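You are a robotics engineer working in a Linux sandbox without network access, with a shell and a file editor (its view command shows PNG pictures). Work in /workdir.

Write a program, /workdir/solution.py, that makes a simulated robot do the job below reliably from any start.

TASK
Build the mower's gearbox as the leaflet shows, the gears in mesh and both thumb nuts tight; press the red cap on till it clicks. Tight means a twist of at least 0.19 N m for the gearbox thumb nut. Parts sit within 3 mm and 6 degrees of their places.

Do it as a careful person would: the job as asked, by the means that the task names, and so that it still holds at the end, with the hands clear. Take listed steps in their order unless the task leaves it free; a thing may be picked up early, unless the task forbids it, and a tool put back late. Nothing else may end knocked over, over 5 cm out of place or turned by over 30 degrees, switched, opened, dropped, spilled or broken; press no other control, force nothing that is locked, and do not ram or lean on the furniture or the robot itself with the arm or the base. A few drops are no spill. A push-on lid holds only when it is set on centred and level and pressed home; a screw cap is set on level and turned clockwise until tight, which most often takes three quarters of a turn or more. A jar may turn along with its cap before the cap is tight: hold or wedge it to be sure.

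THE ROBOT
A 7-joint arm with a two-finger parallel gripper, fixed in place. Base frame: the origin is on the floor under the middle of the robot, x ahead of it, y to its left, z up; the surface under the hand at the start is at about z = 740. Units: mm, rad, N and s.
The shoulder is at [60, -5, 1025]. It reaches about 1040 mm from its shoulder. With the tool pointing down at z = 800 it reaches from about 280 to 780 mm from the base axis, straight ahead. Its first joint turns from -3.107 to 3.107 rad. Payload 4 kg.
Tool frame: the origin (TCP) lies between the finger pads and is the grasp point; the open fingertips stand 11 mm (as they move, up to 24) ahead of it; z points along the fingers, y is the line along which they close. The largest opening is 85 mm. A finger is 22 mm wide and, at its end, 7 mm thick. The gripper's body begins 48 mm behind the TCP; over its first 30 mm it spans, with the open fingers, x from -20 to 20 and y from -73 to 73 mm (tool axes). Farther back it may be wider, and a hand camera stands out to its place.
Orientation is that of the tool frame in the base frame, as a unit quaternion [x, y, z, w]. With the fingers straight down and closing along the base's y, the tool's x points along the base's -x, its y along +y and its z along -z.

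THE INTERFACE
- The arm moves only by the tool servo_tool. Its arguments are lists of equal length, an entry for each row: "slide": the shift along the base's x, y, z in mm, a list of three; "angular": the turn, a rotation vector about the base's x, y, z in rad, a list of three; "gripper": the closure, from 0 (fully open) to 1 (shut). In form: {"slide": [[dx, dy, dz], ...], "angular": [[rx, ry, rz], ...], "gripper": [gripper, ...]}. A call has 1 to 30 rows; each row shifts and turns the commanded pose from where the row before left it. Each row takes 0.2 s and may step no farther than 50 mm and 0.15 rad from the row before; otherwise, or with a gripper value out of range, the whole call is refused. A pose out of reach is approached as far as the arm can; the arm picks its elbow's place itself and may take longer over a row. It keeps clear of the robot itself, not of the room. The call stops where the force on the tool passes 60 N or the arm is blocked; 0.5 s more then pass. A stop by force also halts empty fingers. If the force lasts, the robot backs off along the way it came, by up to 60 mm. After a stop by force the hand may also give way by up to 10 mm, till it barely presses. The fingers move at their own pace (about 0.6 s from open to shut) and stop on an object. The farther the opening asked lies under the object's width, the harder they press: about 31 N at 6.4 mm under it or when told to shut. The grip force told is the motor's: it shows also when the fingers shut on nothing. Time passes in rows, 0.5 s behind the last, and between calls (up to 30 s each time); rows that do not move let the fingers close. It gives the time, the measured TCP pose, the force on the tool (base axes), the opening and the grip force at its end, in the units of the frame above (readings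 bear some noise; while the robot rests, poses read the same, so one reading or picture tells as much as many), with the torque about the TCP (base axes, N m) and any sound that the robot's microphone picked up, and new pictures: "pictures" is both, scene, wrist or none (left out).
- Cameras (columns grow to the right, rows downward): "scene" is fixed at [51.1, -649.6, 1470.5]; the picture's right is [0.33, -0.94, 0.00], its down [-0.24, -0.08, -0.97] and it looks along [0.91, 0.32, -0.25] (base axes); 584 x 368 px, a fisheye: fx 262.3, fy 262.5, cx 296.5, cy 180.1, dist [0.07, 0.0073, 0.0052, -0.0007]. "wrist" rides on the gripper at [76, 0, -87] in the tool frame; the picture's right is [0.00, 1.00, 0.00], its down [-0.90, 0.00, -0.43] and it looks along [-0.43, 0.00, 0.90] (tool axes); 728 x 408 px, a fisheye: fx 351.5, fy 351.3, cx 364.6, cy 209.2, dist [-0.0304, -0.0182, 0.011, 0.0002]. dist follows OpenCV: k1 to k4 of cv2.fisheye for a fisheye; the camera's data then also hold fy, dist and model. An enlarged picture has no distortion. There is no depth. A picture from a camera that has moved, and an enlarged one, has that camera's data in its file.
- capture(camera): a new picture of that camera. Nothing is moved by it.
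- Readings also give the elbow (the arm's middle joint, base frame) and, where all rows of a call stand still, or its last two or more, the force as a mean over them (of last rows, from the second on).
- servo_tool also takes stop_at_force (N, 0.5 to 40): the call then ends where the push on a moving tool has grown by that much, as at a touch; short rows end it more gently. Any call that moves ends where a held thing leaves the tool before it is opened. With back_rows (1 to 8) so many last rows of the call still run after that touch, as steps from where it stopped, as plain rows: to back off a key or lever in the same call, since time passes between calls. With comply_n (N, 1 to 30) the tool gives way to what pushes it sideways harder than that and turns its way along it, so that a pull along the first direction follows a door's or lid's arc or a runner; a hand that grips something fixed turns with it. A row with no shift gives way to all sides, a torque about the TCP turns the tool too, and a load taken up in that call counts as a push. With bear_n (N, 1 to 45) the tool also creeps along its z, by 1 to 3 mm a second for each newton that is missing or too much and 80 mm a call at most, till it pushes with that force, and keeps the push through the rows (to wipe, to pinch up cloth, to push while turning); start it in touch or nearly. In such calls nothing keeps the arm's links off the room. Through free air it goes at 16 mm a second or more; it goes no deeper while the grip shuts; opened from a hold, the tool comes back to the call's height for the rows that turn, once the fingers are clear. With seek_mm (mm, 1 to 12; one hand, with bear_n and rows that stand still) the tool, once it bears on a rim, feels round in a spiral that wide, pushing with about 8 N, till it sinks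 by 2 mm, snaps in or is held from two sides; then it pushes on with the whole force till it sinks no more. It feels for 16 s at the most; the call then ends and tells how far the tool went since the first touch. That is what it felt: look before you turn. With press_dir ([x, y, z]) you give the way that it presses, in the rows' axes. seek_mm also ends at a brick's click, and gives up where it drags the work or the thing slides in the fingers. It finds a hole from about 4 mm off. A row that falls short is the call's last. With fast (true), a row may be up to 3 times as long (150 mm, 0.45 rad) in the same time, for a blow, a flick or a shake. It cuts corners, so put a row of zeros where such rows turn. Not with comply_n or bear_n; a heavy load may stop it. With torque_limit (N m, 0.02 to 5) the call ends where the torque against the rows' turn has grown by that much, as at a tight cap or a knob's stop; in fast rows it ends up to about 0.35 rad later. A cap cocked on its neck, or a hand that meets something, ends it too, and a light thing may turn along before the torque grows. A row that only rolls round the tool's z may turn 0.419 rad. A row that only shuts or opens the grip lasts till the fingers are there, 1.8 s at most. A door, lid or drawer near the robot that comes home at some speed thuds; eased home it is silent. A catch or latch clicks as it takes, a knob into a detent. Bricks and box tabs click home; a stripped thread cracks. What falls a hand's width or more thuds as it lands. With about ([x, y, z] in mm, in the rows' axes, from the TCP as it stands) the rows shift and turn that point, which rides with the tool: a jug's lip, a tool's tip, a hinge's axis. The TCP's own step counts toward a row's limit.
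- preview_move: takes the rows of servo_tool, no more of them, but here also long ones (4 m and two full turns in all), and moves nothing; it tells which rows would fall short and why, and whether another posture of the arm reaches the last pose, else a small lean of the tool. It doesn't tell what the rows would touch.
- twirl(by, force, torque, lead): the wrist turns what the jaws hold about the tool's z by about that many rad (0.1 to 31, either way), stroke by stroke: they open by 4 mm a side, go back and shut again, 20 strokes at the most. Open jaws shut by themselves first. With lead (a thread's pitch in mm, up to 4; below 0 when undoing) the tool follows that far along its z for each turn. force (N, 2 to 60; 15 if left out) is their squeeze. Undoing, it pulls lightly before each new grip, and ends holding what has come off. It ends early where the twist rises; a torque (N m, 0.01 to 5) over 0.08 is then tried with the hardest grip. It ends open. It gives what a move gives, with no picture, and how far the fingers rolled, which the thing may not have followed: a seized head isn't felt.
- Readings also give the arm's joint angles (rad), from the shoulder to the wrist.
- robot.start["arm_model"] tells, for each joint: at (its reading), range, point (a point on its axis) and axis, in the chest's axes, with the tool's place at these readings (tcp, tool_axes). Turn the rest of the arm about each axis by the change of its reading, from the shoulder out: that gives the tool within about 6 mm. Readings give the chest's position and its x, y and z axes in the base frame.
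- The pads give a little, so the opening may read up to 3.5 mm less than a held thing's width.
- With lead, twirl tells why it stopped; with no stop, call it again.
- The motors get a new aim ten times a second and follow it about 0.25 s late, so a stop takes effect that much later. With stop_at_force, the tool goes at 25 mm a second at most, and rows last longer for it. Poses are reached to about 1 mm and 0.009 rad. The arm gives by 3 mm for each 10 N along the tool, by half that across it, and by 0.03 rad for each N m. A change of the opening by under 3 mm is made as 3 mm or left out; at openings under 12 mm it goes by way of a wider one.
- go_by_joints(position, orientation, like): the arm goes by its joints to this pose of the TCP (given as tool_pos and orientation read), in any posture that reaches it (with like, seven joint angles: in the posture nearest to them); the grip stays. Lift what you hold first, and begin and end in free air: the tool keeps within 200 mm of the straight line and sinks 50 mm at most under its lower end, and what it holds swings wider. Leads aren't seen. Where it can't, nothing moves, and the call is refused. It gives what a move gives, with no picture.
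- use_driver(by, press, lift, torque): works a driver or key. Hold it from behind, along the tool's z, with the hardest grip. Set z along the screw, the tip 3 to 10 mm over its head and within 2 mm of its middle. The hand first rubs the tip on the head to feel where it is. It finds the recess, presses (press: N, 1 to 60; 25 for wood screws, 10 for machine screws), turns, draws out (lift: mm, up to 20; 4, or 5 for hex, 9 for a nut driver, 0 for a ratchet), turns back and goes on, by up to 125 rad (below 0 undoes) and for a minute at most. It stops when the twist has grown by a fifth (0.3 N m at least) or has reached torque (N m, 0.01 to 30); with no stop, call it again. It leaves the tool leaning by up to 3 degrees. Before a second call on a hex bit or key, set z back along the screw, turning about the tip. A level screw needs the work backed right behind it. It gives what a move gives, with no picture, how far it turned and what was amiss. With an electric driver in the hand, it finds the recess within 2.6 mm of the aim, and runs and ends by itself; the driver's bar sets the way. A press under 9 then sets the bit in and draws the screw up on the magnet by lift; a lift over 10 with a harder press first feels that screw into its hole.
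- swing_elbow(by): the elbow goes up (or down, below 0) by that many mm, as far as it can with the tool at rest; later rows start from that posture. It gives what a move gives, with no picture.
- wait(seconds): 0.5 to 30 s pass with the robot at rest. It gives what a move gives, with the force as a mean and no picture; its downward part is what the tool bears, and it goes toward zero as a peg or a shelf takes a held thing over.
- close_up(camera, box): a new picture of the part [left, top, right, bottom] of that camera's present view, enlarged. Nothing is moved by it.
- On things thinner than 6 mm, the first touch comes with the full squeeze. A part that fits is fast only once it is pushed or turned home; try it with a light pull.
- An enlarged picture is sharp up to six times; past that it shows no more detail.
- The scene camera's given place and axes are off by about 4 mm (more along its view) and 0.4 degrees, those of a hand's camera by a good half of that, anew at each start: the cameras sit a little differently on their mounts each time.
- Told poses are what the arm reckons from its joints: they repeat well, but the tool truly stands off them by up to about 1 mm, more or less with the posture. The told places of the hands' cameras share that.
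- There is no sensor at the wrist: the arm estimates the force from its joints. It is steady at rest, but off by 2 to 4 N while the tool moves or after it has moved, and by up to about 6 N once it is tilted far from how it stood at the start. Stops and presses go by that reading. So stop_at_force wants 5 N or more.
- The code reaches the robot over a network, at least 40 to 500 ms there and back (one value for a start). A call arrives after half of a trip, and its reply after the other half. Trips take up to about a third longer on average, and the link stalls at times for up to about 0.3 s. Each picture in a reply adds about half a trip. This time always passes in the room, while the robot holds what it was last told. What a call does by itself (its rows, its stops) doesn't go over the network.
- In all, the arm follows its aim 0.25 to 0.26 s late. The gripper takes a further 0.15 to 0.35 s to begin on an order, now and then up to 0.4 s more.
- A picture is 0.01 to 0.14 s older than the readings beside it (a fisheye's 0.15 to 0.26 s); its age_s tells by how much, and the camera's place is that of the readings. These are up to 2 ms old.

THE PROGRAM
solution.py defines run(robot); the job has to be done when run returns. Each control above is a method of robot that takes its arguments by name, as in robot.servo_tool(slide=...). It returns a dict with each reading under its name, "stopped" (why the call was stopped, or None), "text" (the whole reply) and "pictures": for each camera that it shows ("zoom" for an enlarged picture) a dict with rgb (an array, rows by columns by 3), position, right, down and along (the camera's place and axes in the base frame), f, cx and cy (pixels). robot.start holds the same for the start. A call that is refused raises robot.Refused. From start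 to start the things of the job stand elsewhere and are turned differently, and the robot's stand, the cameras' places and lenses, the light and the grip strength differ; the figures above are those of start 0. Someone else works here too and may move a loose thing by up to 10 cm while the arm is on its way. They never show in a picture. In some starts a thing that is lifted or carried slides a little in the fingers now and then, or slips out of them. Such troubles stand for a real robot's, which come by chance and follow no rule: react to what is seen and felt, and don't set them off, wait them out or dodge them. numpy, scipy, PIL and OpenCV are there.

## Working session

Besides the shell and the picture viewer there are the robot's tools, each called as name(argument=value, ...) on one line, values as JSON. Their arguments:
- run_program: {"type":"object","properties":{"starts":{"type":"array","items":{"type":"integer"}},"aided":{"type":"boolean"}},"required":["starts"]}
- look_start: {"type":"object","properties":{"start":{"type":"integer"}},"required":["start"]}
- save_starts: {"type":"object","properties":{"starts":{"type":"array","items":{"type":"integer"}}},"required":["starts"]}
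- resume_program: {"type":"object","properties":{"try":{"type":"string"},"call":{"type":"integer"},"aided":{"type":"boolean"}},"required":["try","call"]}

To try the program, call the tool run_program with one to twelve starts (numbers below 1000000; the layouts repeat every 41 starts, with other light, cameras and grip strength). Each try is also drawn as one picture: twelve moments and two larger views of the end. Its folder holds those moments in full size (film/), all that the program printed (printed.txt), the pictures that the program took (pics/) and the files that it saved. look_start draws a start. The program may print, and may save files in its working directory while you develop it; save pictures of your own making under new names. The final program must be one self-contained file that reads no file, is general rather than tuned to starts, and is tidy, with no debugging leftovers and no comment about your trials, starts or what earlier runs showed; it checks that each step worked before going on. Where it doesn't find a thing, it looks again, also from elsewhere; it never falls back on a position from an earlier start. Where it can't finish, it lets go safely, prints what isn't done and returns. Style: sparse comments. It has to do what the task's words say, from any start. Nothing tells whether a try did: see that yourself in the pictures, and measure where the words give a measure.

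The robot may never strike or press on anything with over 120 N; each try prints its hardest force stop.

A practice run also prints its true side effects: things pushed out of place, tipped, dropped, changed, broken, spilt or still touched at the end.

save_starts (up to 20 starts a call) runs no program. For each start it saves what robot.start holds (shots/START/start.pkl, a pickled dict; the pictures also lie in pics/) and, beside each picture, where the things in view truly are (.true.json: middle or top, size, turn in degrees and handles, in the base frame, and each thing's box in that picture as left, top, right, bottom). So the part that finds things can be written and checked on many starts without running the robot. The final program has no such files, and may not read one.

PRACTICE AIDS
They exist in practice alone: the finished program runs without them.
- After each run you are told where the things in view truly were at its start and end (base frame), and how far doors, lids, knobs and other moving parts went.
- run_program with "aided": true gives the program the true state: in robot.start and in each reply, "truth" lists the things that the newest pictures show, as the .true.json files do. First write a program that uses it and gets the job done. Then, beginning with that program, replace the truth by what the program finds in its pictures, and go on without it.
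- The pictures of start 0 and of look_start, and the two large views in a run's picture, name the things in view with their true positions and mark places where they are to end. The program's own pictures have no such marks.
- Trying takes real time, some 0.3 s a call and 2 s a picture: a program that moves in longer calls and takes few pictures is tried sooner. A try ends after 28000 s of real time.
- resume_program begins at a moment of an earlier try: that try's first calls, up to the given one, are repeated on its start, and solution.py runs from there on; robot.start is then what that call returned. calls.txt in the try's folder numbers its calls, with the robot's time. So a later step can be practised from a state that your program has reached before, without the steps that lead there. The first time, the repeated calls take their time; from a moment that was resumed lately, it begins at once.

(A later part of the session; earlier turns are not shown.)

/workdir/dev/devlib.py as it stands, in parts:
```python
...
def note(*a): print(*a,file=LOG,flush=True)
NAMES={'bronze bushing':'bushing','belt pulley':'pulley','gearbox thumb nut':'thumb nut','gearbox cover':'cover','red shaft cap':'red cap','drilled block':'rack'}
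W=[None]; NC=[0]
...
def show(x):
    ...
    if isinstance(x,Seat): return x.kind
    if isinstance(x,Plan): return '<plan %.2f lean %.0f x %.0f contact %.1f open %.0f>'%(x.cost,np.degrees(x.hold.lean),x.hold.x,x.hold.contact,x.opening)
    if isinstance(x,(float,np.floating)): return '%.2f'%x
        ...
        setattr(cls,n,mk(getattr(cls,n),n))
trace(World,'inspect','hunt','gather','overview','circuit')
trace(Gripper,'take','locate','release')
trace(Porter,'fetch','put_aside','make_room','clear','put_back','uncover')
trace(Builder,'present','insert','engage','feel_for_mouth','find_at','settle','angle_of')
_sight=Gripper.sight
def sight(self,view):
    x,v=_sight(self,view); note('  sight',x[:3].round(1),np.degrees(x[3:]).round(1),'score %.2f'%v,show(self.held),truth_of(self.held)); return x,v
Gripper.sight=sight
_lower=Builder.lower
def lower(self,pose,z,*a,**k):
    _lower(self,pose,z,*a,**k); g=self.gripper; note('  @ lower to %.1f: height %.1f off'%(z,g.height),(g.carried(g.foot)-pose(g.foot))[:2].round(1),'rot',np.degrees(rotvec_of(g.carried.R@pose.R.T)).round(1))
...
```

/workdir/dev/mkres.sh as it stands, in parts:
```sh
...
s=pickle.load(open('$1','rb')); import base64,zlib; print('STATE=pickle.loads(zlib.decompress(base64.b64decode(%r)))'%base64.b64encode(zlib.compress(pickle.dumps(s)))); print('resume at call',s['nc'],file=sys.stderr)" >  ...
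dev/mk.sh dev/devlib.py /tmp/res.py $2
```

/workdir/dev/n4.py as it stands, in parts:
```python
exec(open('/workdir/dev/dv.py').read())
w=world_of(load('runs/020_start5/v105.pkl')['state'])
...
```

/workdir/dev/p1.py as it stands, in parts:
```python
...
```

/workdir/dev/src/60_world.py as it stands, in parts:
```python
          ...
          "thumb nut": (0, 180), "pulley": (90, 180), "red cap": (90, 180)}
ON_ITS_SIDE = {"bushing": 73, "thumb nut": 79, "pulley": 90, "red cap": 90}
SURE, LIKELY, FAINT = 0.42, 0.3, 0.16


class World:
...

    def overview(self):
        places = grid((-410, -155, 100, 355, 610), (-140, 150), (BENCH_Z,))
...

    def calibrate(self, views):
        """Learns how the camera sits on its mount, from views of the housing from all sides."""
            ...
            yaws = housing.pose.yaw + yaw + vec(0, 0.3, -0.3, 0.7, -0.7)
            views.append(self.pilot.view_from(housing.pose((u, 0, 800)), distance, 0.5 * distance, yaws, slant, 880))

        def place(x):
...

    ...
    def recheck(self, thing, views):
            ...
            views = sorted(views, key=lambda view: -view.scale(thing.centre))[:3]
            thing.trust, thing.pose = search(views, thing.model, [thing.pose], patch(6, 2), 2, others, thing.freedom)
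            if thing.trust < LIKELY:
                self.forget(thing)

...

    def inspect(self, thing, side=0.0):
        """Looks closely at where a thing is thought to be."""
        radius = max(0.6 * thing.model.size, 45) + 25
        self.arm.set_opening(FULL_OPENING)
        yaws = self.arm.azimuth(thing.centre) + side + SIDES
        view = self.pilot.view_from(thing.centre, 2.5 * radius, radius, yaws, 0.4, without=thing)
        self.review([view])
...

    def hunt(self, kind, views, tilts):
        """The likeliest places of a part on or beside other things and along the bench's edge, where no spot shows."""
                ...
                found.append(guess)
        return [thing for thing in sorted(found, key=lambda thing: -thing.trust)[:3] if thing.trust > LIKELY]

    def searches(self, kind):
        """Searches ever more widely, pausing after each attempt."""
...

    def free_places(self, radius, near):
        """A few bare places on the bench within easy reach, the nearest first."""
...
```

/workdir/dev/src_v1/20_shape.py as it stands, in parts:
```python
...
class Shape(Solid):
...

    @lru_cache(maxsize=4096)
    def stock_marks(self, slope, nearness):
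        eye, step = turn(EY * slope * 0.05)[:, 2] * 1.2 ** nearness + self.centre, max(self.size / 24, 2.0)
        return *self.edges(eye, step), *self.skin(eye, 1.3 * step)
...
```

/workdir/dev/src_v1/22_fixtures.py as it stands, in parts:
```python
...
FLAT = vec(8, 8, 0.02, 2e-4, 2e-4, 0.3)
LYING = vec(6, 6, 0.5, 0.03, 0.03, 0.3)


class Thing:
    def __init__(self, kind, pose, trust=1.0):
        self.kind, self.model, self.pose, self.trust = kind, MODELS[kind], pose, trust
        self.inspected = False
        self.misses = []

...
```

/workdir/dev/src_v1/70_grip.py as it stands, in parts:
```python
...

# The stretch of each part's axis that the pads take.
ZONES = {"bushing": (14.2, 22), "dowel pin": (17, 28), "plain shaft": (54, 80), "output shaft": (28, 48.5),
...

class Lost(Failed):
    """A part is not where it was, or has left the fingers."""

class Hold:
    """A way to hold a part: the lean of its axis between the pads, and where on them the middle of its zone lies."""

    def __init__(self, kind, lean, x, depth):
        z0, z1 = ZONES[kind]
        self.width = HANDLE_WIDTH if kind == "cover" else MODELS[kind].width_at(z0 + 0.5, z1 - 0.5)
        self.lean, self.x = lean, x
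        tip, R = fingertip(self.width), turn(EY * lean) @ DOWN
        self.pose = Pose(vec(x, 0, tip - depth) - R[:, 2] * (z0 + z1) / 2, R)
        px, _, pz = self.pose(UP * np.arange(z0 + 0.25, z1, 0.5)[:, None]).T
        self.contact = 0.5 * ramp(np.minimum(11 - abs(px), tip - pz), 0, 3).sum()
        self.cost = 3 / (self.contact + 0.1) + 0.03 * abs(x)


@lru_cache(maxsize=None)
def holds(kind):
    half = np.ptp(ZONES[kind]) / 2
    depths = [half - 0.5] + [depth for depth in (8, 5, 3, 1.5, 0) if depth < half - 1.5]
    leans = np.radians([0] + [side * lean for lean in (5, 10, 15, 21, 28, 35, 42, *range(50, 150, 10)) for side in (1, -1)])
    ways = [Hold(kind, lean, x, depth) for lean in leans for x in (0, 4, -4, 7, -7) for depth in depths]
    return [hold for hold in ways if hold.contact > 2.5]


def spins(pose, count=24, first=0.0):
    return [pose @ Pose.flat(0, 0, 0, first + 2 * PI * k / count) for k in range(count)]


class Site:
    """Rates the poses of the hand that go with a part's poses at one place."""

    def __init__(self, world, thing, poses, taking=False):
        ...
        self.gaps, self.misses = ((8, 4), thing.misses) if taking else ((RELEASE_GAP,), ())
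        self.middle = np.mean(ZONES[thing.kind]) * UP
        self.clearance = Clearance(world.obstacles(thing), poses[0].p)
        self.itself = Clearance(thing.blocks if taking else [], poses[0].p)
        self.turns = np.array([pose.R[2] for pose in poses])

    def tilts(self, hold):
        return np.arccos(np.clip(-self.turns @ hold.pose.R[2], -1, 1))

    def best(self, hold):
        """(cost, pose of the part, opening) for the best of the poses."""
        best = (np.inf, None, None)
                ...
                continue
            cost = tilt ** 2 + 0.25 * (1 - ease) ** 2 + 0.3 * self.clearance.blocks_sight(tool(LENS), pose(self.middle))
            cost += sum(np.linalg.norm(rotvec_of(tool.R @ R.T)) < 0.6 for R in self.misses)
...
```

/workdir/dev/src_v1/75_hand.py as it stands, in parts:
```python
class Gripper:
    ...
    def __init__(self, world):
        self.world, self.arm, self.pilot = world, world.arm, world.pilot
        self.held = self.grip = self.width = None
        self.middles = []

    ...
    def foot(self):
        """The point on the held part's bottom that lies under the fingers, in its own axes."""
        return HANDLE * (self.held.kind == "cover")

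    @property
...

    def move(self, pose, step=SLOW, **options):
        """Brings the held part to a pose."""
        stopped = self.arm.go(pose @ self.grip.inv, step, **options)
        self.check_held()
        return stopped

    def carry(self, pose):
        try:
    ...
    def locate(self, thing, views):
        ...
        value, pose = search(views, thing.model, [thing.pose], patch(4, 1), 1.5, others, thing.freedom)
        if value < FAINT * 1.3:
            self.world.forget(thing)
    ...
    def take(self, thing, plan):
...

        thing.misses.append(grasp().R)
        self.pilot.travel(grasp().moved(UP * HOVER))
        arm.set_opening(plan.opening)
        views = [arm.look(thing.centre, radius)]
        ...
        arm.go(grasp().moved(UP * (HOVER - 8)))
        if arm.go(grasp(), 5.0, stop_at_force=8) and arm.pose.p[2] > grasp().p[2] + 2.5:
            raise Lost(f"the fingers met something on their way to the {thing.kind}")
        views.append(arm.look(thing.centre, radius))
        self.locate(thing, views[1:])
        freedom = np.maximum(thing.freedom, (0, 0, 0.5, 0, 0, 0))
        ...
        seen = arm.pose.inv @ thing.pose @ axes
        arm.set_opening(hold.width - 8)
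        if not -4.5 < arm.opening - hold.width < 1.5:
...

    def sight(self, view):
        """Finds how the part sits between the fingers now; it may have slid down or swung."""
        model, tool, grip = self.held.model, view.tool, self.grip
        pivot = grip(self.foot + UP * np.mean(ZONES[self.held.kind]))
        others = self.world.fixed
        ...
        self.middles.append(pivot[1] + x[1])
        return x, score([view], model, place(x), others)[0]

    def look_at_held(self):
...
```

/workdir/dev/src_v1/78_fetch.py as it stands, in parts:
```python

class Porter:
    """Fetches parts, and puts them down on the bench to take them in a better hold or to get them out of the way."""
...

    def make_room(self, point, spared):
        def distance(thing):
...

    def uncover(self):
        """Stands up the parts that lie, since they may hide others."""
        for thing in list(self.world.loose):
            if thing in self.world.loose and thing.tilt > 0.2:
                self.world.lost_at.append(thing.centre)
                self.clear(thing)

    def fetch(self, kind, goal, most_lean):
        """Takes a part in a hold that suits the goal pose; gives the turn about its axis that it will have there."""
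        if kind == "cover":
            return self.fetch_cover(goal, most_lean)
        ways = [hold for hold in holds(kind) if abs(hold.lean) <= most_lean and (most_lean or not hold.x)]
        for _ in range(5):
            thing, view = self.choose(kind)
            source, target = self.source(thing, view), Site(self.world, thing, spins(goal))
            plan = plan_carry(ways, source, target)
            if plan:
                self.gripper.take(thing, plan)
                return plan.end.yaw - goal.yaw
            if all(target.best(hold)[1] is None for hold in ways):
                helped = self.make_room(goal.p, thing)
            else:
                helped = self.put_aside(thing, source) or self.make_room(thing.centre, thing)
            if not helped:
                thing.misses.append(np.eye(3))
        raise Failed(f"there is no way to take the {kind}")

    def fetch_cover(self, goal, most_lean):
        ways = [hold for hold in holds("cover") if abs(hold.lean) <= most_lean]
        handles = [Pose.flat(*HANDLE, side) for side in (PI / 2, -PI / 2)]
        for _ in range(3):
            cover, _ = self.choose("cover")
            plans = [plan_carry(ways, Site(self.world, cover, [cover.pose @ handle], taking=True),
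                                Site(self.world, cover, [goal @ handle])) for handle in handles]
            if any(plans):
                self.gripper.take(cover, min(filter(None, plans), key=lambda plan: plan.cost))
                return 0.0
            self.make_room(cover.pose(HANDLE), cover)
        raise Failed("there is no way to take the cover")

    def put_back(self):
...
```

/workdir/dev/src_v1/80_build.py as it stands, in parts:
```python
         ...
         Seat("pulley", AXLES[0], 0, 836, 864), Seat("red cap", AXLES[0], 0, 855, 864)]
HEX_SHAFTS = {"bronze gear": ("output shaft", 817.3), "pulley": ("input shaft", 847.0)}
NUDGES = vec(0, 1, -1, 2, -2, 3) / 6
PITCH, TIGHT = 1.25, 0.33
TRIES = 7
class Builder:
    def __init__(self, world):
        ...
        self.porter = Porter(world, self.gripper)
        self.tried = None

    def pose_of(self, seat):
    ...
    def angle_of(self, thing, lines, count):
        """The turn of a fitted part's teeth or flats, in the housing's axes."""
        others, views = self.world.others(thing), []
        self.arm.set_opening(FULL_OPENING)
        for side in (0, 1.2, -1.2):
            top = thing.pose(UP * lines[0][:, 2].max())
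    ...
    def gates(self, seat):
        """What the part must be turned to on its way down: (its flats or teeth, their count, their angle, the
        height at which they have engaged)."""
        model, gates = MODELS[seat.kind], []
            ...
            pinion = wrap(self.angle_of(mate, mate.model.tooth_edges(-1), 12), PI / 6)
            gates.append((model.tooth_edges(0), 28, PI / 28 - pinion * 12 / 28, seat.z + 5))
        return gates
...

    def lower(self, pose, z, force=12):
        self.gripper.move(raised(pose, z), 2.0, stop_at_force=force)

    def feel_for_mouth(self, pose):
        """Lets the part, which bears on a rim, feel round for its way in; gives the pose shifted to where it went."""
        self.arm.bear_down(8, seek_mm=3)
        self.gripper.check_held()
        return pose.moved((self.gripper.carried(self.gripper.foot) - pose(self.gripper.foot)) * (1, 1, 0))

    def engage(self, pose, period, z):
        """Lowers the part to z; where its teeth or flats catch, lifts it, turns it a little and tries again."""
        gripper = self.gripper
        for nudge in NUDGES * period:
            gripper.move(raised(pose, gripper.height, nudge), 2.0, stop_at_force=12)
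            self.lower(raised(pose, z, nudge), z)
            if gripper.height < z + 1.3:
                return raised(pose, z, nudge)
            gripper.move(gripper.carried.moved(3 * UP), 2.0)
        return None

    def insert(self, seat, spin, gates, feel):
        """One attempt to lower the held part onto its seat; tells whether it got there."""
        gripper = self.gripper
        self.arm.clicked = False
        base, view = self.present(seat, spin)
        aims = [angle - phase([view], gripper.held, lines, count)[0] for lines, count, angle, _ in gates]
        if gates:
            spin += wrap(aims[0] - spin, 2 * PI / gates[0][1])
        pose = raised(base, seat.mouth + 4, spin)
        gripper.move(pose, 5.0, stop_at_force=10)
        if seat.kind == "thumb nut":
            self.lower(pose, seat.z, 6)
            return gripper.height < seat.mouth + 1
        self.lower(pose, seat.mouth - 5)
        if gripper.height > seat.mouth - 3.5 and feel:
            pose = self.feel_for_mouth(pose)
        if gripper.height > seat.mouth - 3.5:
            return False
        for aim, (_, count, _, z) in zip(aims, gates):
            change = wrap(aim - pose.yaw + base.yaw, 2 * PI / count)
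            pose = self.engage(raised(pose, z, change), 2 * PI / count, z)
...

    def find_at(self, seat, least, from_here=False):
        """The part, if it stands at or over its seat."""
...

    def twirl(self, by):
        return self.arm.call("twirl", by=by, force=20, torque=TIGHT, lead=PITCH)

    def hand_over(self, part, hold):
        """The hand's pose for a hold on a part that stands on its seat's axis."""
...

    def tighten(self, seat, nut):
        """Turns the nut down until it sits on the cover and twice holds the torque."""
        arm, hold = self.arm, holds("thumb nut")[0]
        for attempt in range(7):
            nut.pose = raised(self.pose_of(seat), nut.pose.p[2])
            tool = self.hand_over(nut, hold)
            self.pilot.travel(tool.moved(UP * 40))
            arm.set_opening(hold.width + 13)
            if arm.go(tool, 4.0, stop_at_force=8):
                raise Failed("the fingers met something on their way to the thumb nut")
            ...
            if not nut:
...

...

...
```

```bash
cd /workdir && cat > /tmp/ed.py <<'EOF'
def sub(path, old, new):
    s=open(path).read()
    assert s.count(old)==1, (s.count(old), path, old[:70])
    open(path,'w').write(s.replace(old,new))
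def between(path, a, b, new):
    s=open(path).read()
    assert s.count(a)==1, (s.count(a), a)
    i=s.index(a); j=s.index(b,i+1) if b else len(s)
    open(path,'w').write(s[:i]+new+s[j:])
EOF
cp /tmp/ed.py dev/ed.py; python - <<'EOF'
import sys; sys.path.insert(0,'/workdir/dev')
from ed import *
p='dev/src/22_fixtures.py'
sub(p,"        self.inspected = False\n","        self.inspected = self.examined = False\n")
sub(p,"LYING = vec(6, 6, 0.5, 0.03, 0.03, 0.3)\n","LYING = vec(6, 6, 0.5, 0.03, 0.03, 0.3)\nFREE = vec(6, 6, 4, 0.2, 0.2, 0.3)\n")
p='dev/src/60_world.py'
sub(p,'''ON_ITS_SIDE = {"bushing": 73, "thumb nut": 79, "pulley": 90, "red cap": 90}
SURE, LIKELY, FAINT = 0.42, 0.3, 0.16
''','''SURE, LIKELY, POSSIBLE, FAINT = 0.42, 0.3, 0.21, 0.16
''')
between(p,'    def overview(self):','    def calibrate(','''    def survey(self, requests):
        """The views that the arm can take, out of those asked for."""
        views = []
        for request in requests:
            with suppress(Failed):
                views.append(self.pilot.view_from(*request))
        return views

    def overview(self):
        places = grid((-410, -155, 100, 355, 610), (-140, 150), (BENCH_Z,))
        places = np.vstack([places[::2], places[::-2]])
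        return self.survey((self.housing.pose(place), 500, 215, None, 0.0, SAFE_Z) for place in places)

''')
sub(p,'''            views.append(self.pilot.view_from(housing.pose((u, 0, 800)), distance, 0.5 * distance, yaws, slant, 880))
''','''            views += self.survey([(housing.pose((u, 0, 800)), distance, 0.5 * distance, yaws, slant, 880)])
''')
sub(p,'''            thing.trust, thing.pose = search(views, thing.model, [thing.pose], patch(6, 2), 2, others, thing.freedom)
            if thing.trust < LIKELY:
''','''            least = np.clip(0.7 * thing.trust, POSSIBLE, LIKELY) if thing.examined else LIKELY
            thing.trust, thing.pose = search(views, thing.model, [thing.pose], patch(6, 2), 2, others, thing.freedom)
            if thing.trust < least:
''')
between(p,'    def inspect(self, thing','    def hunt(','''    def close_views(self, thing, *sides):
        radius = max(0.6 * thing.model.size, 45) + 25
        yaws = self.arm.azimuth(thing.centre) + SIDES
        views = self.survey((thing.centre, 2.5 * radius, radius, yaws + side, 0.4, 0.0, thing) for side in sides)
        if not views:
            self.loose.remove(thing)
        return views

    def inspect(self, thing):
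        """Looks closely at where a thing is thought to be."""
        views = self.close_views(thing, 0.0)
        self.review(views)
        for other in self.loose:
            other.inspected |= np.linalg.norm(other.centre - thing.centre) < 40
        return views

    def examine(self, thing, kind):
        """Looks at a thing from two sides and tries a kind of part on it in every attitude, as it may lean on something."""
        views = self.close_views(thing, 1.1, -1.1)
        if not views:
            return
        model, centre, others = MODELS[kind], thing.centre, self.others(thing)
        coarse = max(2.0, model.size / 14)
        ground = HeightMap([block for other in others if other.kind != "leaflet" for block in other.blocks],
                           centre - 90, centre + 90, 1.0, BENCH_Z)
        levels = np.unique(np.round(ground.at(patch(model.size / 2, 3) + centre) / 2) * 2)
        levels = sorted(levels, key=lambda z: abs(centre[2] - model.size / 4 - z))[:3]
        poses = [model.resting(*centre[:2], z, tilt, yaw) for z in levels for tilt in np.linspace(0, PI, 17)
                 for yaw in np.linspace(0, 2 * PI, 1 + int(30 * np.sin(tilt)), endpoint=False)]
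        trust, pose = search(views, model, poses, patch(16, coarse), coarse, others, FREE, tries=10)
        thing.trust, thing.pose = search(views, thing.model, [thing.pose], patch(4, 1), 1.5, others, thing.freedom)
        if trust > thing.trust + 0.06:
            thing.kind, thing.model, thing.pose, thing.trust = kind, model, pose, trust
        thing.inspected = thing.examined = True
        if thing.trust < POSSIBLE:
            self.forget(thing)

    def circuit(self):
        """Closer views into the housing and of its ledge from all round."""
        housing = self.housing.pose
        places = [(u, v, PI / 2 if v >= 0 else -PI / 2, 0.5 * (v != 0)) for v in (-65, 0, 65) for u in (-30, 100, 230)]
        return self.survey((housing((u, v, 765)), 280, 110, housing.yaw + yaw + vec(0, 0.5, -0.5, 1, -1, PI), slant)
                           for u, v, yaw, slant in places)

''')
sub(p,"[:3] if thing.trust > LIKELY]","[:3] if thing.trust > POSSIBLE]")
between(p,'    def searches(self, kind):','    def free_places(','''    def doubtful(self):
        """The parts that are in doubt, for as long as they are."""
        for thing in list(self.loose):
            if thing in self.loose and thing.kind in STOCK and thing.trust < SURE:
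                yield thing

    def searches(self, kind):
        """Searches ever more widely, pausing after each attempt."""
        yield
        nearby = []
        while self.lost_at:
            views = self.survey([(vec(*self.lost_at.pop()[:2], BENCH_Z), 400, 170)])
            self.review(views)
            nearby += views
            yield
        for take_views in (None, self.overview, self.circuit, self.overview):
            views = take_views() if take_views else self.views + nearby
            if take_views:
                self.review(views)
                yield
            if kind not in STOCK:
                continue
            for thing in self.doubtful():
                if not thing.inspected:
                    self.inspect(thing)
                    yield
            for thing in self.doubtful():
                if not thing.examined:
                    self.examine(thing, kind)
                    yield
            for tilts in (USUAL.get(kind, ()), FALLEN[kind]):
                for thing in self.hunt(kind, views, tilts):
                    self.loose.append(thing)
                    self.examine(thing, kind)
                    if thing in self.loose and thing.trust < SURE:
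                        self.loose.remove(thing)
                    yield

    def gather(self, kind, count):
        """The loose parts of a kind, once so many are known or the search is exhausted."""
        for _ in self.searches(kind):
            for thing in self.doubtful():
                if thing.kind == kind and not thing.inspected:
                    self.inspect(thing)
            for thing in self.doubtful():
                if thing.kind == kind and not thing.examined:
                    self.examine(thing, kind)
            if sum(thing.kind == kind and thing.trust > LIKELY for thing in self.loose) >= count:
                break
        return [thing for thing in self.loose if thing.kind == kind]

''')

p='dev/src/70_grip.py'
between(p,'# The stretch of each','class Lost','''# The stretches of each part's axis that the pads may take; the first one is for fitting it.
ZONES = {"bushing": [(14.2, 22), (1, 13)], "dowel pin": [(17, 28), (9, 19)], "plain shaft": [(54, 80), (28, 52)],
         "output shaft": [(28, 48.5), (2, 20)], "input shaft": [(50, 81), (2, 20)], "short spacer": [(1, 9)],
         "long spacer": [(6, 22)], "double gear": [(11, 24)], "bronze gear": [(11, 19)],
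         "thumb nut": [(20, 32), (1, 18)], "pulley": [(1, 14)], "red cap": [(2, 12)], "cover": [(8, 24)]}
REVERSIBLE = ("dowel pin", "plain shaft", "short spacer", "long spacer")
HANDLE, HANDLE_WIDTH = vec(90, 0, 0), 12.0
HOVER, RELEASE_GAP = 55.0, 3.5


''')
between(p,'class Hold:','def spins(','''class Hold:
    """A way to hold a part: its pose in the tool's axes, the point of it between the pads and its width there."""

    def __init__(self, pose, middle, width, cost=0.0):
        self.pose, self.middle, self.width, self.cost = pose, middle, width, cost

    @property
    def lean(self):
        return np.arccos(np.clip(-self.pose.axis[2], -1, 1))


@lru_cache(maxsize=None)
def holds(kind, zone=0):
    z0, z1 = ZONES[kind][zone]
    middle, half = UP * (z0 + z1) / 2, (z1 - z0) / 2
    width = HANDLE_WIDTH if kind == "cover" else MODELS[kind].width_at(z0 + 0.5, z1 - 0.5)
    depths = [half - 0.5] + [depth for depth in (8, 5, 3, 1.5, 0) if depth < half - 1.5]
    leans = np.radians([0] + [side * lean for lean in (5, 10, 15, 21, 28, 35, 42, *range(50, 150, 10)) for side in (1, -1)])
    tip, ways = fingertip(width), []
    for lean, x, depth in grid(leans, (0, 4, -4, 7, -7), depths):
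        R = turn(EY * lean) @ DOWN
        pose = Pose(vec(x, 0, tip - depth) - R @ middle, R)
        px, _, pz = pose(UP * np.arange(z0 + 0.25, z1, 0.5)[:, None]).T
        contact = 0.5 * ramp(np.minimum(11 - abs(px), tip - pz), 0, 3).sum()
        if contact > 2.5:
            ways.append(Hold(pose, middle, width, 3 / (contact + 0.1) + 0.03 * abs(x) + 0.5 * zone))
    return ways


''')
sub(p,'''        self.middle = np.mean(ZONES[thing.kind]) * UP
''','')
sub(p,'''    def best(self, hold):
''','''    @lru_cache(maxsize=4096)
    def best(self, hold):
''')
sub(p,"pose(self.middle))","pose(hold.middle))")

p='dev/src/75_hand.py'
sub(p,'''        self.held = self.grip = self.width = None
''','''        self.held = self.grip = self.zone = self.width = self.origin = None
''')
sub(p,'''        return HANDLE * (self.held.kind == "cover")
''','''        return self.zone * (1, 1, 0)
''')
between(p,'    def move(self, pose','    def carry(','''    def move(self, *poses, step=SLOW, **options):
        """Brings the held part through the poses."""
        self.arm.follow([(pose @ self.grip.inv, step) for pose in poses], **options)
        self.check_held()

''')
sub(p,"if value < FAINT * 1.3:","if value < POSSIBLE:")
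sub(p,'''        thing.misses.append(grasp().R)
''','''        thing.misses.append(grasp().R)
        thing.examined = False
''')
sub(p,'''        if arm.go(grasp(), 5.0, stop_at_force=8) and arm.pose.p[2] > grasp().p[2] + 2.5:
            raise Lost(f"the fingers met something on their way to the {thing.kind}")
''','''        arm.go(grasp(), 5.0, stop_at_force=8)
        if not arm.is_at(grasp(), 3.5):
            raise Lost(f"the fingers did not get down to the {thing.kind}")
''')
between(p,'        arm.set_opening(hold.width - 8)','    def sight(','''        arm.set_opening(0)
        if not -4.5 < arm.opening - hold.width < 1.5:
            arm.set_opening(plan.opening)
            raise Lost(f"the fingers did not close on the {thing.kind} as they should")
        R = turn(EY * np.arctan2(-seen.axis[0], -seen.axis[2])) @ DOWN
        self.grip, self.zone = Pose(seen(hold.middle) * (1, 0, 1) + self.middle - R @ hold.middle, R), hold.middle
        if thing.kind == "cover":
            self.grip, self.zone = self.grip @ axes.inv, axes(hold.middle)
        self.world.loose.remove(thing)
        self.held, self.width, self.origin, thing.misses = thing, arm.opening, self.carried, []
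        self.move(self.carried.moved(UP * 25), step=6.0)

''')
sub(p,"grip(self.foot + UP * np.mean(ZONES[self.held.kind]))","grip(self.zone)")
sub(p,"        return x, score([view], model, place(x), others)[0]\n","")

p='dev/src/78_fetch.py'
between(p,'class Porter:','    def make_room(','''ON_ITS_SIDE = {"bushing": 73, "dowel pin": 90, "plain shaft": 90, "output shaft": 90, "input shaft": 103,
               "short spacer": 90, "long spacer": 90, "thumb nut": 79, "pulley": 90, "red cap": 90}


class Porter:
    """Fetches parts, and puts them down on the bench to take them in a better hold or to get them out of the way."""

    def __init__(self, world, gripper):
        self.world, self.arm, self.gripper = world, world.arm, gripper

    def source(self, thing):
        """Looks closely at a thing; gives the site to take it from, or None if it is not there."""
        world = self.world
        views = world.inspect(thing)
        if thing in world.loose and thing.kind in STOCK and not thing.examined and (thing.tilt > 0.1 or thing.misses):
            world.examine(thing, thing.kind)
        if thing not in world.loose:
            return None
        if thing.kind == "double gear":
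            poses = spins(thing.pose, 12, phase(views, thing, thing.model.tooth_edges(1), 12)[0] + PI / 12)
        else:
            ends = [thing.pose] + [thing.pose @ Pose(UP * thing.model.centre[2] * 2, DOWN)] * (thing.kind in REVERSIBLE)
            poses = [pose for end in ends for pose in spins(end, 24, heading(end.R[2]) * (thing.freedom is LYING))]
        return Site(world, thing, poses, taking=True)

    def choose(self, kind):
        """A loose part of the kind, and the site to take it from."""
        for _ in range(6):
            known = self.world.gather(kind, 1)
            if not known and not self.uncover():
                break
            if known:
                thing = min(known, key=lambda t: (len(t.misses) // 2, t.trust < SURE, t.tilt > 0.2,
                                                  np.linalg.norm(t.centre - self.arm.pose.p)))
                source = self.source(thing)
                if source:
                    return thing, source
        raise Failed(f"no {kind} was found")

    def resting_sites(self, thing):
        """Sites on the bench for a part: upright, or else on its side and turned so that it can be stood up from there."""
        places = self.world.free_places(thing.model.size / 2, thing.centre)
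        for place in places:
            yield Site(self.world, thing, spun(thing.model, *place, np.arange(24) * PI / 12))
        for place in places if thing.kind in ON_ITS_SIDE else ():
            yaws = self.arm.azimuth(place) + np.outer((1, -1), (1.3, 1.6, 1.9)).ravel()
            poses = [thing.model.resting(*place, np.radians(ON_ITS_SIDE[thing.kind]), yaw) for yaw in yaws]
            yield Site(self.world, thing, [side for pose in poses for side in spins(pose, 2)])

    def put_down(self, pose):
        gripper = self.gripper
        gripper.carry(pose.moved(UP * 30))
        gripper.look_at_held()
        gripper.move(pose.moved(UP * 8), step=5.0, stop_at_force=8)
        gripper.move(pose.moved(UP * -6), step=1.2, stop_at_force=6)
        thing = gripper.release()
        thing.pose = pose
        self.world.loose.append(thing)
        gripper.back_off()

    def put_aside(self, thing, source):
        """Moves a part to a free place on the bench, if it can be taken."""
        ways = [hold for zone in range(len(ZONES[thing.kind])) for hold in holds(thing.kind, zone)]
        for target in self.resting_sites(thing):
            plan = plan_carry(ways, source, target)
            if plan:
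                self.gripper.take(thing, plan)
                self.put_down(plan.end)
                return True
        return False

    def clear(self, thing):
        """Gets a part out of the way; one that turns out not to be there counts as cleared."""
        source = self.source(thing)
        return not source or self.put_aside(thing, source)

''')
between(p,'    def uncover(self):',None,'''    def uncover(self):
        """Stands up a part that lies, since it may hide another."""
        for thing in sorted(self.world.loose, key=lambda thing: -thing.model.size):
            if thing in self.world.loose and thing.tilt > 0.2:
                self.world.lost_at.append(thing.centre)
                if self.clear(thing):
                    return True
        return False

    def fetch(self, kind, goal, most_lean):
        """Takes a part in a hold that suits the goal pose; gives the turn about its axis that it will have there."""
        ways = [hold for hold in holds(kind) if hold.lean <= most_lean + 0.01 and (most_lean or not hold.pose.p[0])]
        if kind == "cover":
            return self.fetch_cover(goal, ways)
        for _ in range(6):
            thing, source = self.choose(kind)
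            target = Site(self.world, thing, spins(goal))
            plan = plan_carry(ways, source, target)
            if plan:
                self.gripper.take(thing, plan)
                return plan.end.yaw - goal.yaw
            if all(target.best(hold)[1] is None for hold in ways):
                helped = self.make_room(goal.p, thing)
            else:
                helped = self.put_aside(thing, source) or self.make_room(thing.centre, thing)
            if not helped:
                thing.misses.append(np.eye(3))
                thing.examined = False
        raise Failed(f"there is no way to take the {kind}")

    def fetch_cover(self, goal, ways):
        handles = [Pose.flat(*HANDLE, side) for side in (PI / 2, -PI / 2)]
        for _ in range(3):
            cover, _ = self.choose("cover")
            plans = [plan_carry(ways, Site(self.world, cover, [cover.pose @ handle], taking=True),
                                Site(self.world, cover, [goal @ handle])) for handle in handles]
            if any(plans):
                self.gripper.take(cover, min(filter(None, plans), key=lambda plan: plan.cost))
                return 0.0
            self.make_room(cover.pose(HANDLE), cover)
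        raise Failed("there is no way to take the cover")

    def put_back(self):
        """Puts down what the hand holds, as it holds it."""
        gripper = self.gripper
        thing, hold = gripper.held, Hold(gripper.grip, gripper.zone, gripper.width)
        thing.pose = gripper.carried
        poses = (site.best(hold)[1] for site in self.resting_sites(thing))
        self.put_down(next(filter(None, poses), gripper.origin))
''')

p='dev/src/80_build.py'
sub(p,'''HEX_SHAFTS = {"bronze gear": ("output shaft", 817.3), "pulley": ("input shaft", 847.0)}''','''HEX_SHAFTS = {"bronze gear": ("output shaft", 822.5), "pulley": ("input shaft", 852.6)}''')
sub(p,"PITCH, TIGHT = 1.25, 0.33","PITCH, TIGHT, TIGHT_ENOUGH = 1.25, 0.3, 0.24")
sub(p,"        self.tried = None\n","        self.tried, self.tight = None, False\n")
sub(p,'''        others, views = self.world.others(thing), []
        self.arm.set_opening(FULL_OPENING)
''','''        others, views = self.world.others(thing), []
''')
sub(p,"height at which they have engaged)","height at which they meet their mates)")
sub(p,"pinion * 12 / 28, seat.z + 5))","pinion * 12 / 28, seat.z + 11.3))")
between(p,'    def lower(self, pose','    def find_at(','''    def lower(self, pose, z, force=12):
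        self.gripper.move(raised(pose, z), step=2.0, stop_at_force=force)

    def descend(self, pose, z, past, feel, force=12):
        """Lowers the part towards z; if it is caught before a height and may feel for its way in, lets it.
        Gives its pose if it got past that height."""
        gripper = self.gripper
        self.lower(pose, z, force)
        if gripper.height > past and feel:
            self.arm.bear_down(8, seek_mm=3)
            gripper.check_held()
            pose = pose.moved((gripper.carried(gripper.foot) - pose(gripper.foot)) * (1, 1, 0))
            if gripper.height > z + 8:
                self.lower(pose, z, force)
        if gripper.height > past:
            gripper.look_at_held()
        return pose if gripper.height <= past else None

    def engage(self, pose, period, z):
        """Takes the part past the height where its teeth or flats meet their mates, turning it a little when they catch."""
        gripper = self.gripper
        for nudge in NUDGES * period:
            aim = raised(pose, z + 2, nudge)
            gripper.move(raised(gripper.carried, z + 2), aim, step=2.0, stop_at_force=12)
            self.lower(aim, z - 7)
            if gripper.height < z - 3.5:
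                return aim
        return None

    def insert(self, seat, spin, gates, feel):
        """One attempt to lower the held part onto its seat; tells whether it got there."""
        gripper = self.gripper
        self.arm.clicked = False
        base, view = self.present(seat, spin)
        aims = [angle - phase([view], gripper.held, lines, count)[0] for lines, count, angle, _ in gates]
        if gates:
            spin += wrap(aims[0] - spin, 2 * PI / gates[0][1])
        pose = raised(base, seat.mouth + 4, spin)
        gripper.move(pose, step=5.0, stop_at_force=10)
        if seat.kind == "thumb nut":
            return bool(self.descend(pose, seat.z, seat.mouth + 1, False, 6))
        if seat.kind == "red cap":
            pose = self.descend(pose, seat.z - 8, seat.z + 4, feel, 6)
            if pose:
                self.arm.bear_down(22)
            return bool(pose)
        if gates:
            pose = self.descend(pose, gates[0][3] + 2, seat.mouth - 4, feel)
        for aim, (_, count, _, z) in zip(aims, gates):
            pose = pose and self.engage(raised(pose, z, wrap(aim - pose.yaw + base.yaw, 2 * PI / count)), 2 * PI / count, z)
        if seat.kind == "cover":
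            pose = self.descend(pose, 846, seat.mouth - 6, feel)
        return bool(pose and self.descend(pose, seat.z - 8, seat.z + 1.5, feel))

    def place(self, seat):
        gripper = self.gripper
        gates = self.gates(seat)
        spin = self.porter.fetch(seat.kind, self.pose_of(seat), seat.lean)
        self.tried, self.tight = seat, False
        for attempt in range(3):
            if self.insert(seat, spin, gates, feel=attempt > 0):
                if seat.kind == "thumb nut":
                    gripper.held = None
                    self.screw(gripper.height if False else 0)
                else:
                    gripper.release()
                gripper.back_off()
                return
            gripper.move(gripper.carried.moved(UP * (seat.mouth + 10 - gripper.height)), step=3.0)
        raise Failed(f"the {seat.kind} did not go into its place")

''')
sub(p,"self.screw(gripper.height if False else 0)","self.screw()")
sub(p,'''            else:
                self.arm.set_opening(FULL_OPENING)
                views.append(''','''            else:
                views.append(''')
between(p,'    def twirl(self, by):','    def hand_over(','''    def screw(self):
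        """Turns the nut between the fingers until it has held the torque twice in a row."""
        lowest, firm = self.arm.pose.p[2] - 13, 0
        for _ in range(9):
            stopped = self.arm.call("twirl", by=12, force=20, torque=TIGHT, lead=PITCH) or ""
            slipping = re.search(r"at about ([\\d.]+) N m", stopped)
            firm = firm + 1 if "torque asked" in stopped or slipping and float(slipping[1]) >= TIGHT_ENOUGH else 0
            if firm == 2 or "nothing" in stopped or self.arm.pose.p[2] < lowest:
                break
        self.tight = firm == 2

''')
between(p,'    def tighten(self','    def press_cap(','''    def tighten(self, seat, nut):
        """Goes on turning the nut until it sits on the cover and holds the torque."""
        arm, hold = self.arm, holds("thumb nut")[0]
        for attempt in range(4):
            if self.tight and nut.pose.p[2] < seat.z + 3.5:
                return
            if attempt > 1 and nut.pose.p[2] > seat.mouth - 4:
                self.world.loose.append(nut)
                raise Failed("the thumb nut did not take its thread")
            nut.pose = raised(self.pose_of(seat), nut.pose.p[2])
            tool = self.hand_over(nut, hold)
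            self.pilot.travel(tool.moved(UP * 40))
            arm.set_opening(hold.width + 13)
            arm.go(tool, 4.0, stop_at_force=8)
            if not arm.is_at(tool, 3):
                raise Failed("the fingers did not get down to the thumb nut")
            self.screw()
            self.gripper.back_off()
            nut = self.find_at(seat, FAINT)
            if not nut:
                self.world.lost_at.append(self.pose_of(seat).p)
                raise Lost("the thumb nut fell off its stud")
        raise Failed("the thumb nut did not get tight")

''')
sub(p,'''        if any(len(world.of_kind(kind)) < count for kind, count in STOCK.items()):
            builder.porter.uncover()
''','')

p='dev/devlib.py'
between(p,'_sight=Gripper.sight','_lower=Builder.lower','''_sight=Gripper.sight
def sight(self,view):
    g0=self.grip; _sight(self,view); v=score([view],self.held.model,self.held.pose,self.world.fixed)[0]
    note('  sight',(self.grip(self.zone)-g0(self.zone)).round(1),np.degrees(rotvec_of(self.grip.R@g0.R.T)).round(1),'score %.2f'%v,show(self.held),truth_of(self.held))
Gripper.sight=sight
''')
sub(p,"trace(World,'inspect',","trace(World,'inspect','examine',")
sub(p,"'engage','feel_for_mouth',","'engage','screw',")
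sub(p,"x.cost,np.degrees(x.hold.lean),x.hold.x,x.hold.contact,x.opening)","x.cost,np.degrees(x.hold.lean)*np.sign(-x.hold.pose.axis[0]),x.hold.pose(x.hold.middle)[0],x.hold.cost,x.opening)")
sub(p,"contact %.1f open","holdcost %.2f open")
sub(p,"NAMES={'bronze bushing':'bushing',","NAMES={'thumb nut':'thumb nut','bronze bushing':'bushing',")
EOF
python -c "
import pickle
for f in ('runs/020_start1/v116.pkl','runs/020_start1/v110.pkl','runs/020_start1/v003.pkl'):
  v=pickle.load(open(f,'rb')); print(sorted({t['name'] for t in v['truth']}))
"; dev/mk.sh dev/devlib.py dev/p1.py
```

```text
['bronze bushing', 'bronze gear', 'double gear', 'dowel pin', 'gearbox cover', 'input shaft', 'long spacer', 'output shaft', 'plain shaft', 'short spacer']
['bronze bushing', 'bronze gear', 'double gear', 'dowel pin', 'gearbox cover', 'input shaft', 'long spacer', 'output shaft', 'plain shaft', 'short spacer']
['bronze bushing', 'bronze gear', 'double gear', 'dowel pin', 'gearbox cover', 'input shaft', 'long spacer', 'output shaft', 'plain shaft', 'short spacer']
2290 solution.py
```

```bash
cd /workdir && python - <<'EOF'
import sys; sys.path.insert(0,'/workdir/dev')
from ed import *
p='dev/src/75_hand.py'
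between(p,'    def move(self, *poses','    def carry(','''    def move(self, pose, step=SLOW, **options):
        """Brings the held part to a pose."""
        self.arm.go(pose @ self.grip.inv, step, **options)
        self.check_held()

''')
for f in ('75_hand','78_fetch','80_build'):
    p='dev/src/%s.py'%f; s=open(p).read()
    import re
    s=re.sub(r'(\.move\(.*), step=([\d.]+)',r'\1, \2',s); open(p,'w').write(s)
p='dev/src/80_build.py'
sub(p,'''            gripper.move(raised(gripper.carried, z + 2), aim, 2.0, stop_at_force=12)
''','''            if gripper.height < z + 1:
                gripper.move(raised(gripper.carried, z + 2), 2.0)
            gripper.move(aim, 2.0, stop_at_force=12)
''')
p='dev/src/70_grip.py'
sub(p,'''    @lru_cache(maxsize=4096)
    def best(self, hold):
''','''    def rate(self, hold):
''')
sub(p,'''        self.turns = np.array([pose.R[2] for pose in poses])
''','''        self.turns = np.array([pose.R[2] for pose in poses])
        self.best = lru_cache(maxsize=None)(self.rate)
''')
EOF
grep -n "\.move(" dev/src/*.py | cut -c1-170; cat > dev/t1.py <<'EOF'
from dv import *
s=load('/workdir/runs/020_start1/state_16.pkl'); w=world_of(s); w.loose=[]
P=Porter(w,None)
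H=w.housing.pose
rng=np.random.default_rng(int(sys.argv[1]))
def source(thing):
    ends = [thing.pose] + [thing.pose @ Pose(UP * thing.model.centre[2] * 2, DOWN)] * (thing.kind in REVERSIBLE)
    return Site(w,thing,[pose for end in ends for pose in spins(end, 24, heading(end.R[2]) * (thing.freedom is LYING))],taking=True)
full=list(w.fixed)
for kind,tilts in FALLEN.items():
    k=[i for i,x in enumerate(SEATS) if x.kind==kind][-1]; seat=SEATS[k]; w.fixed=full[:2+min(k,16)]
    goal=H@Pose(seat.place)
    for tilt in set(tilts+USUAL.get(kind,()))-{0}:
        out=[];t0=time.time()
        for n in range(8):
            while 1:
                c=H((rng.uniform(-400,600),rng.uniform(-250,100),0)); u,v,_=H.inv(c)
                if not(-130<u<330 and -130<v<130): break
            th=Thing(kind,MODELS[kind].resting(c[0],c[1],740,np.radians(tilt),rng.uniform(0,6.28))); w.loose=[th]
            ways=[h for h in holds(kind) if h.lean<=seat.lean+.01 and (seat.lean or not h.pose.p[0])]
            res=''
            for step in range(4):
                src=source(th)
                if plan_carry(ways,src,Site(w,th,spins(goal))): res+='F'; break
                allw=[h for z in range(len(ZONES[kind])) for h in holds(kind,z)]
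                for tg in P.resting_sites(th):
                    pl=plan_carry(allw,src,tg)
                    if pl: break
                if not pl: res+='X(r%.0f)'%np.linalg.norm((th.centre-w.arm.shoulder)[:2]); break
                th.pose=pl.end; res+='U' if th.tilt<.1 else 'L'
            out.append(res)
        print(kind,tilt,out,'%.0fs'%(time.time()-t0),flush=True)
EOF
cd dev && timeout 560 python t1.py 0
```

```text
dev/src/75_hand.py:88:        self.move(self.carried.moved(UP * 25), 6.0)
dev/src/78_fetch.py:55:        gripper.move(pose.moved(UP * 8), 5.0, stop_at_force=8)
dev/src/78_fetch.py:56:        gripper.move(pose.moved(UP * -6), 1.2, stop_at_force=6)
dev/src/80_build.py:81:        self.gripper.move(raised(pose, z), 2.0, stop_at_force=force)
dev/src/80_build.py:104:                gripper.move(raised(gripper.carried, z + 2), 2.0)
dev/src/80_build.py:105:            gripper.move(aim, 2.0, stop_at_force=12)
dev/src/80_build.py:120:        gripper.move(pose, 5.0, stop_at_force=10)
dev/src/80_build.py:150:            gripper.move(gripper.carried.moved(UP * (seat.mouth + 10 - gripper.height)), 3.0)
bushing 73 ['UF', 'F', 'UF', 'UF', 'UF', 'UF', 'X(r835)', 'UF'] 8s
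bushing 180 ['X(r331)', 'X(r741)', 'X(r363)', 'X(r609)', 'X(r513)', 'X(r474)', 'X(r212)', 'X(r524)'] 11s
dowel pin 90 ['LLLL', 'LLLL', 'LLLL', 'LLLL', 'LLLL', 'LLLL', 'LLLL', 'LLLL'] 85s
plain shaft 90 ['X(r817)', 'UF', 'UF', 'F', 'UF', 'UF', 'UF', 'UF'] 12s
output shaft 90 ['UF', 'F', 'LF', 'LUF', 'LF', 'UF', 'UF', 'LF'] 12s
input shaft 60 ['F', 'F', 'F', 'F', 'F', 'F', 'LF', 'LUF'] 9s
input shaft 103 ['LUF', 'UF', 'LF', 'LF', 'LF', 'LF', 'UF', 'LF'] 14s
short spacer 90 ['LLLL', 'LLLL', 'LLLL', 'LLLL', 'LLLL', 'LLLL', 'LLLL', 'LLLL'] 54s
long spacer 90 ['UF', 'LUF', 'LUF', 'UF', 'UF', 'LUF', 'UF', 'UF'] 62s
double gear 180 ['X(r617)', 'X(r794)', 'X(r820)', 'X(r639)', 'X(r670)', 'X(r566)', 'X(r195)', 'X(r326)'] 5s
bronze gear 180 ['X(r673)', 'X(r604)', 'X(r724)', 'X(r460)', 'X(r482)', 'X(r471)', 'X(r424)', 'X(r363)'] 3s
thumb nut 180 ['LUF', 'LUF', 'LUF', 'LUF', 'LUF', 'LUF', 'LUF', 'LUF'] 20s
thumb nut 79 ['LUF', 'UF', 'UF', 'LUF', 'UF', 'UF', 'LUF', 'UF'] 8s
pulley 90 ['UF', 'UF', 'UF', 'UF', 'UF', 'LUF', 'UF', 'LUF'] 21s
pulley 180 ['LUF', 'LUF', 'LUF', 'LUF', 'LUF', 'LUF', 'LUF', 'LUF'] 27s
red cap 90 ['LLLL', 'LLLL', 'LLLL', 'LLLL', 'LLLL', 'LLLL', 'LLLL', 'LLLL'] 50s
red cap 180 ['X(r520)', 'X(r731)', 'X(r634)', 'X(r680)', 'X(r281)', 'X(r321)', 'X(r393)', 'X(r633)'] 7s
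```

```bash
cd /workdir && python - <<'EOF'
import sys; sys.path.insert(0,'/workdir/dev')
from ed import *
p='dev/src/70_grip.py'
sub(p,"for lean, x, depth in grid(leans, (0, 4, -4, 7, -7), depths):","for lean, x, depth in np.vstack([grid(leans, (0, 4, -4, 7, -7), depths), grid(leans, (8.9, -8.9), (2.2,))]):")
sub(p,"if contact > 2.5:","if contact > 1.8:")
p='dev/src/78_fetch.py'
between(p,'    def resting_sites(','    def put_down(','''    def resting_sites(self, thing):
        """Sites on the bench for a part: upright, or so that it tips onto its bottom, or else on its side and
        turned so that it can be stood up from there."""
        model, places = thing.model, self.world.free_places(thing.model.size / 2, thing.centre)
        for place in places:
            yield Site(self.world, thing, spun(model, *place, np.arange(24) * PI / 12))
        if thing.kind in ON_ITS_SIDE:
            tipping, lying = 0.6 * np.arctan2(model.rz[1, 0], model.centre[2]), np.radians(ON_ITS_SIDE[thing.kind])
            for tilt in [tipping] * bool(tipping > 0.3) + [lying] + [lying + 0.45] * bool(thing.tilt > 2.5):
                for place in places:
                    yaws = self.arm.azimuth(place) + vec(1.3, 1.6, 1.9, -1.3, -1.6, -1.9)
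                    poses = [model.resting(*place, tilt, yaw) for yaw in yaws]
                    yield Site(self.world, thing, [side for pose in poses for side in spins(pose, 2)])

''')
EOF
cd dev && sed -i "s/th.pose=pl.end; res+='U' if th.tilt<.1 else 'L'/th.pose=pl.end; tl=th.tilt; res+='U' if tl<.1 else 'T' if tl<1 else 'L'; th.pose=th.model.resting(*th.centre[:2],740,0 if tl<1 else np.radians(ON_ITS_SIDE[kind]),heading(th.pose.axis) if tl>1 else 0); res+='(%.0f,%.1f)'%(np.degrees(pl.hold.lean),pl.cost)/; s/for n in range(8)/for n in range(4)/; s/for kind,tilts in FALLEN.items():/for kind,tilts in [(k,FALLEN[k]) for k in ('bushing','dowel pin','short spacer','long spacer','red cap','thumb nut')]:/" t1.py && timeout 560 python t1.py 1
```

```text
bushing 73 ['F', 'U(60,2.0)F', 'U(35,1.7)F', 'U(35,1.7)F'] 3s
bushing 180 ['L(130,2.3)U(35,1.6)F', 'L(130,2.5)F', 'L(130,2.5)U(42,1.7)F', 'L(130,2.3)F'] 10s
dowel pin 90 ['F', 'F', 'U(50,3.3)F', 'U(60,3.2)F'] 4s
short spacer 90 ['T(70,1.2)F', 'T(70,1.2)F', 'T(70,1.2)F', 'T(70,1.2)F'] 12s
long spacer 90 ['U(60,2.1)F', 'U(50,1.9)F', 'U(42,1.9)F', 'U(50,1.9)F'] 28s
red cap 90 ['T(70,1.4)F', 'U(60,3.3)F', 'U(60,3.5)F', 'U(60,3.4)F'] 5s
red cap 180 ['L(140,1.8)U(60,3.3)F', 'L(140,1.8)U(60,3.2)F', 'L(140,1.8)U(60,3.2)F', 'L(120,3.3)U(60,3.3)F'] 9s
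thumb nut 180 ['L(130,2.9)U(42,1.6)F', 'L(120,2.7)U(42,1.6)F', 'L(130,2.9)U(35,1.6)F', 'L(130,2.9)U(42,1.6)F'] 10s
thumb nut 79 ['L(100,0.9)U(42,1.6)F', 'U(60,1.8)F', 'U(35,1.6)F', 'U(42,1.6)F'] 3s
```

```bash
cd /workdir && python - <<'EOF'
import sys; sys.path.insert(0,'/workdir/dev')
from ed import *
p='dev/src/78_fetch.py'
between(p,'    def resting_sites(','    def put_down(','''    def resting_sites(self, thing):
        """Sites on the bench for a part: first where it stands or tips onto its bottom, then where it lies on its
        side, turned so that it can be stood up from there."""
        model, places = thing.model, self.world.free_places(thing.model.size / 2, thing.centre)

        def tilted(tilt):
            sideways = vec(1.3, 1.6, 1.9, -1.3, -1.6, -1.9)
            return [Site(self.world, thing, [pose for yaw in self.arm.azimuth(place) + sideways
                                             for pose in spins(model.resting(*place, tilt, yaw), 2)]) for place in places]

        upright = [Site(self.world, thing, spun(model, *place, np.arange(24) * PI / 12)) for place in places]
        if thing.kind not in ON_ITS_SIDE:
            yield upright
            return
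        tipping, lying = 0.6 * np.arctan2(model.rz[1, 0], model.centre[2]), np.radians(ON_ITS_SIDE[thing.kind])
        yield upright + (tilted(tipping) if tipping > 0.5 and thing.tilt > 1 else [])
        yield tilted(lying) + (tilted(lying + 0.45) if thing.tilt > 2.5 else [])

''')
sub(p,'''        for target in self.resting_sites(thing):
            plan = plan_carry(ways, source, target)
            if plan:
''','''        for targets in self.resting_sites(thing):
            plan = cheapest(plan_carry(ways, source, target) for target in targets)
            if plan:
''')
sub(p,'''            plans = [plan_carry(ways, Site(self.world, cover, [cover.pose @ handle], taking=True),
                                Site(self.world, cover, [goal @ handle])) for handle in handles]
            if any(plans):
                self.gripper.take(cover, min(filter(None, plans), key=lambda plan: plan.cost))
''','''            plan = cheapest(plan_carry(ways, Site(self.world, cover, [cover.pose @ handle], taking=True),
                                       Site(self.world, cover, [goal @ handle])) for handle in handles)
            if plan:
                self.gripper.take(cover, plan)
''')
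sub(p,"poses = (site.best(hold)[1] for site in self.resting_sites(thing))","poses = (site.best(hold)[1] for sites in self.resting_sites(thing) for site in sites)")
open('dev/src/70_grip.py','a').write('''

def cheapest(plans):
    """The cheapest plan; earlier ones win when it is close."""
    return min(((plan.cost + 0.05 * k, k, plan) for k, plan in enumerate(plans) if plan), default=(None,))[-1]

''')
sub('dev/t1.py','''                for tg in P.resting_sites(th):
                    pl=plan_carry(allw,src,tg)
''','''                for tgs in P.resting_sites(th):
                    pl=cheapest(plan_carry(allw,src,tg) for tg in tgs)
''')
EOF
cd dev && timeout 560 python t1.py 2; cd .. ; dev/mk.sh dev/devlib.py dev/p1.py
```

```text
bushing 73 ['U(50,1.8)F', 'U(50,1.8)F', 'U(35,1.7)F', 'L(80,0.8)F'] 5s
bushing 180 ['L(130,2.3)U(35,1.6)F', 'L(130,2.5)F', 'L(130,2.3)U(35,1.6)F', 'L(130,2.3)U(35,1.6)F'] 10s
dowel pin 90 ['U(50,3.3)F', 'L(90,0.6)F', 'U(60,3.4)F', 'U(50,3.3)F'] 8s
short spacer 90 ['T(70,1.2)F', 'T(70,1.2)F', 'T(60,1.2)F', 'T(70,1.2)F'] 10s
long spacer 90 ['U(60,2.1)F', 'X(r739)', 'U(60,1.9)F', 'U(50,2.0)F'] 23s
red cap 90 ['T(100,2.5)F', 'T(50,1.4)F', 'T(70,1.2)F', 'T(90,1.9)F'] 6s
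red cap 180 ['L(140,1.8)T(70,1.2)F', 'L(140,1.8)T(70,1.2)F', 'L(140,1.8)T(70,1.2)F', 'L(140,1.8)T(70,1.2)F'] 13s
thumb nut 180 ['L(140,1.9)U(35,1.6)F', 'L(140,1.8)U(42,1.6)F', 'L(140,1.8)U(42,1.6)F', 'L(140,1.8)U(35,1.6)F'] 12s
thumb nut 79 ['U(60,2.0)F', 'L(80,0.6)U(42,1.6)F', 'U(42,1.6)F', 'U(42,1.7)F'] 4s
2306 solution.py
```

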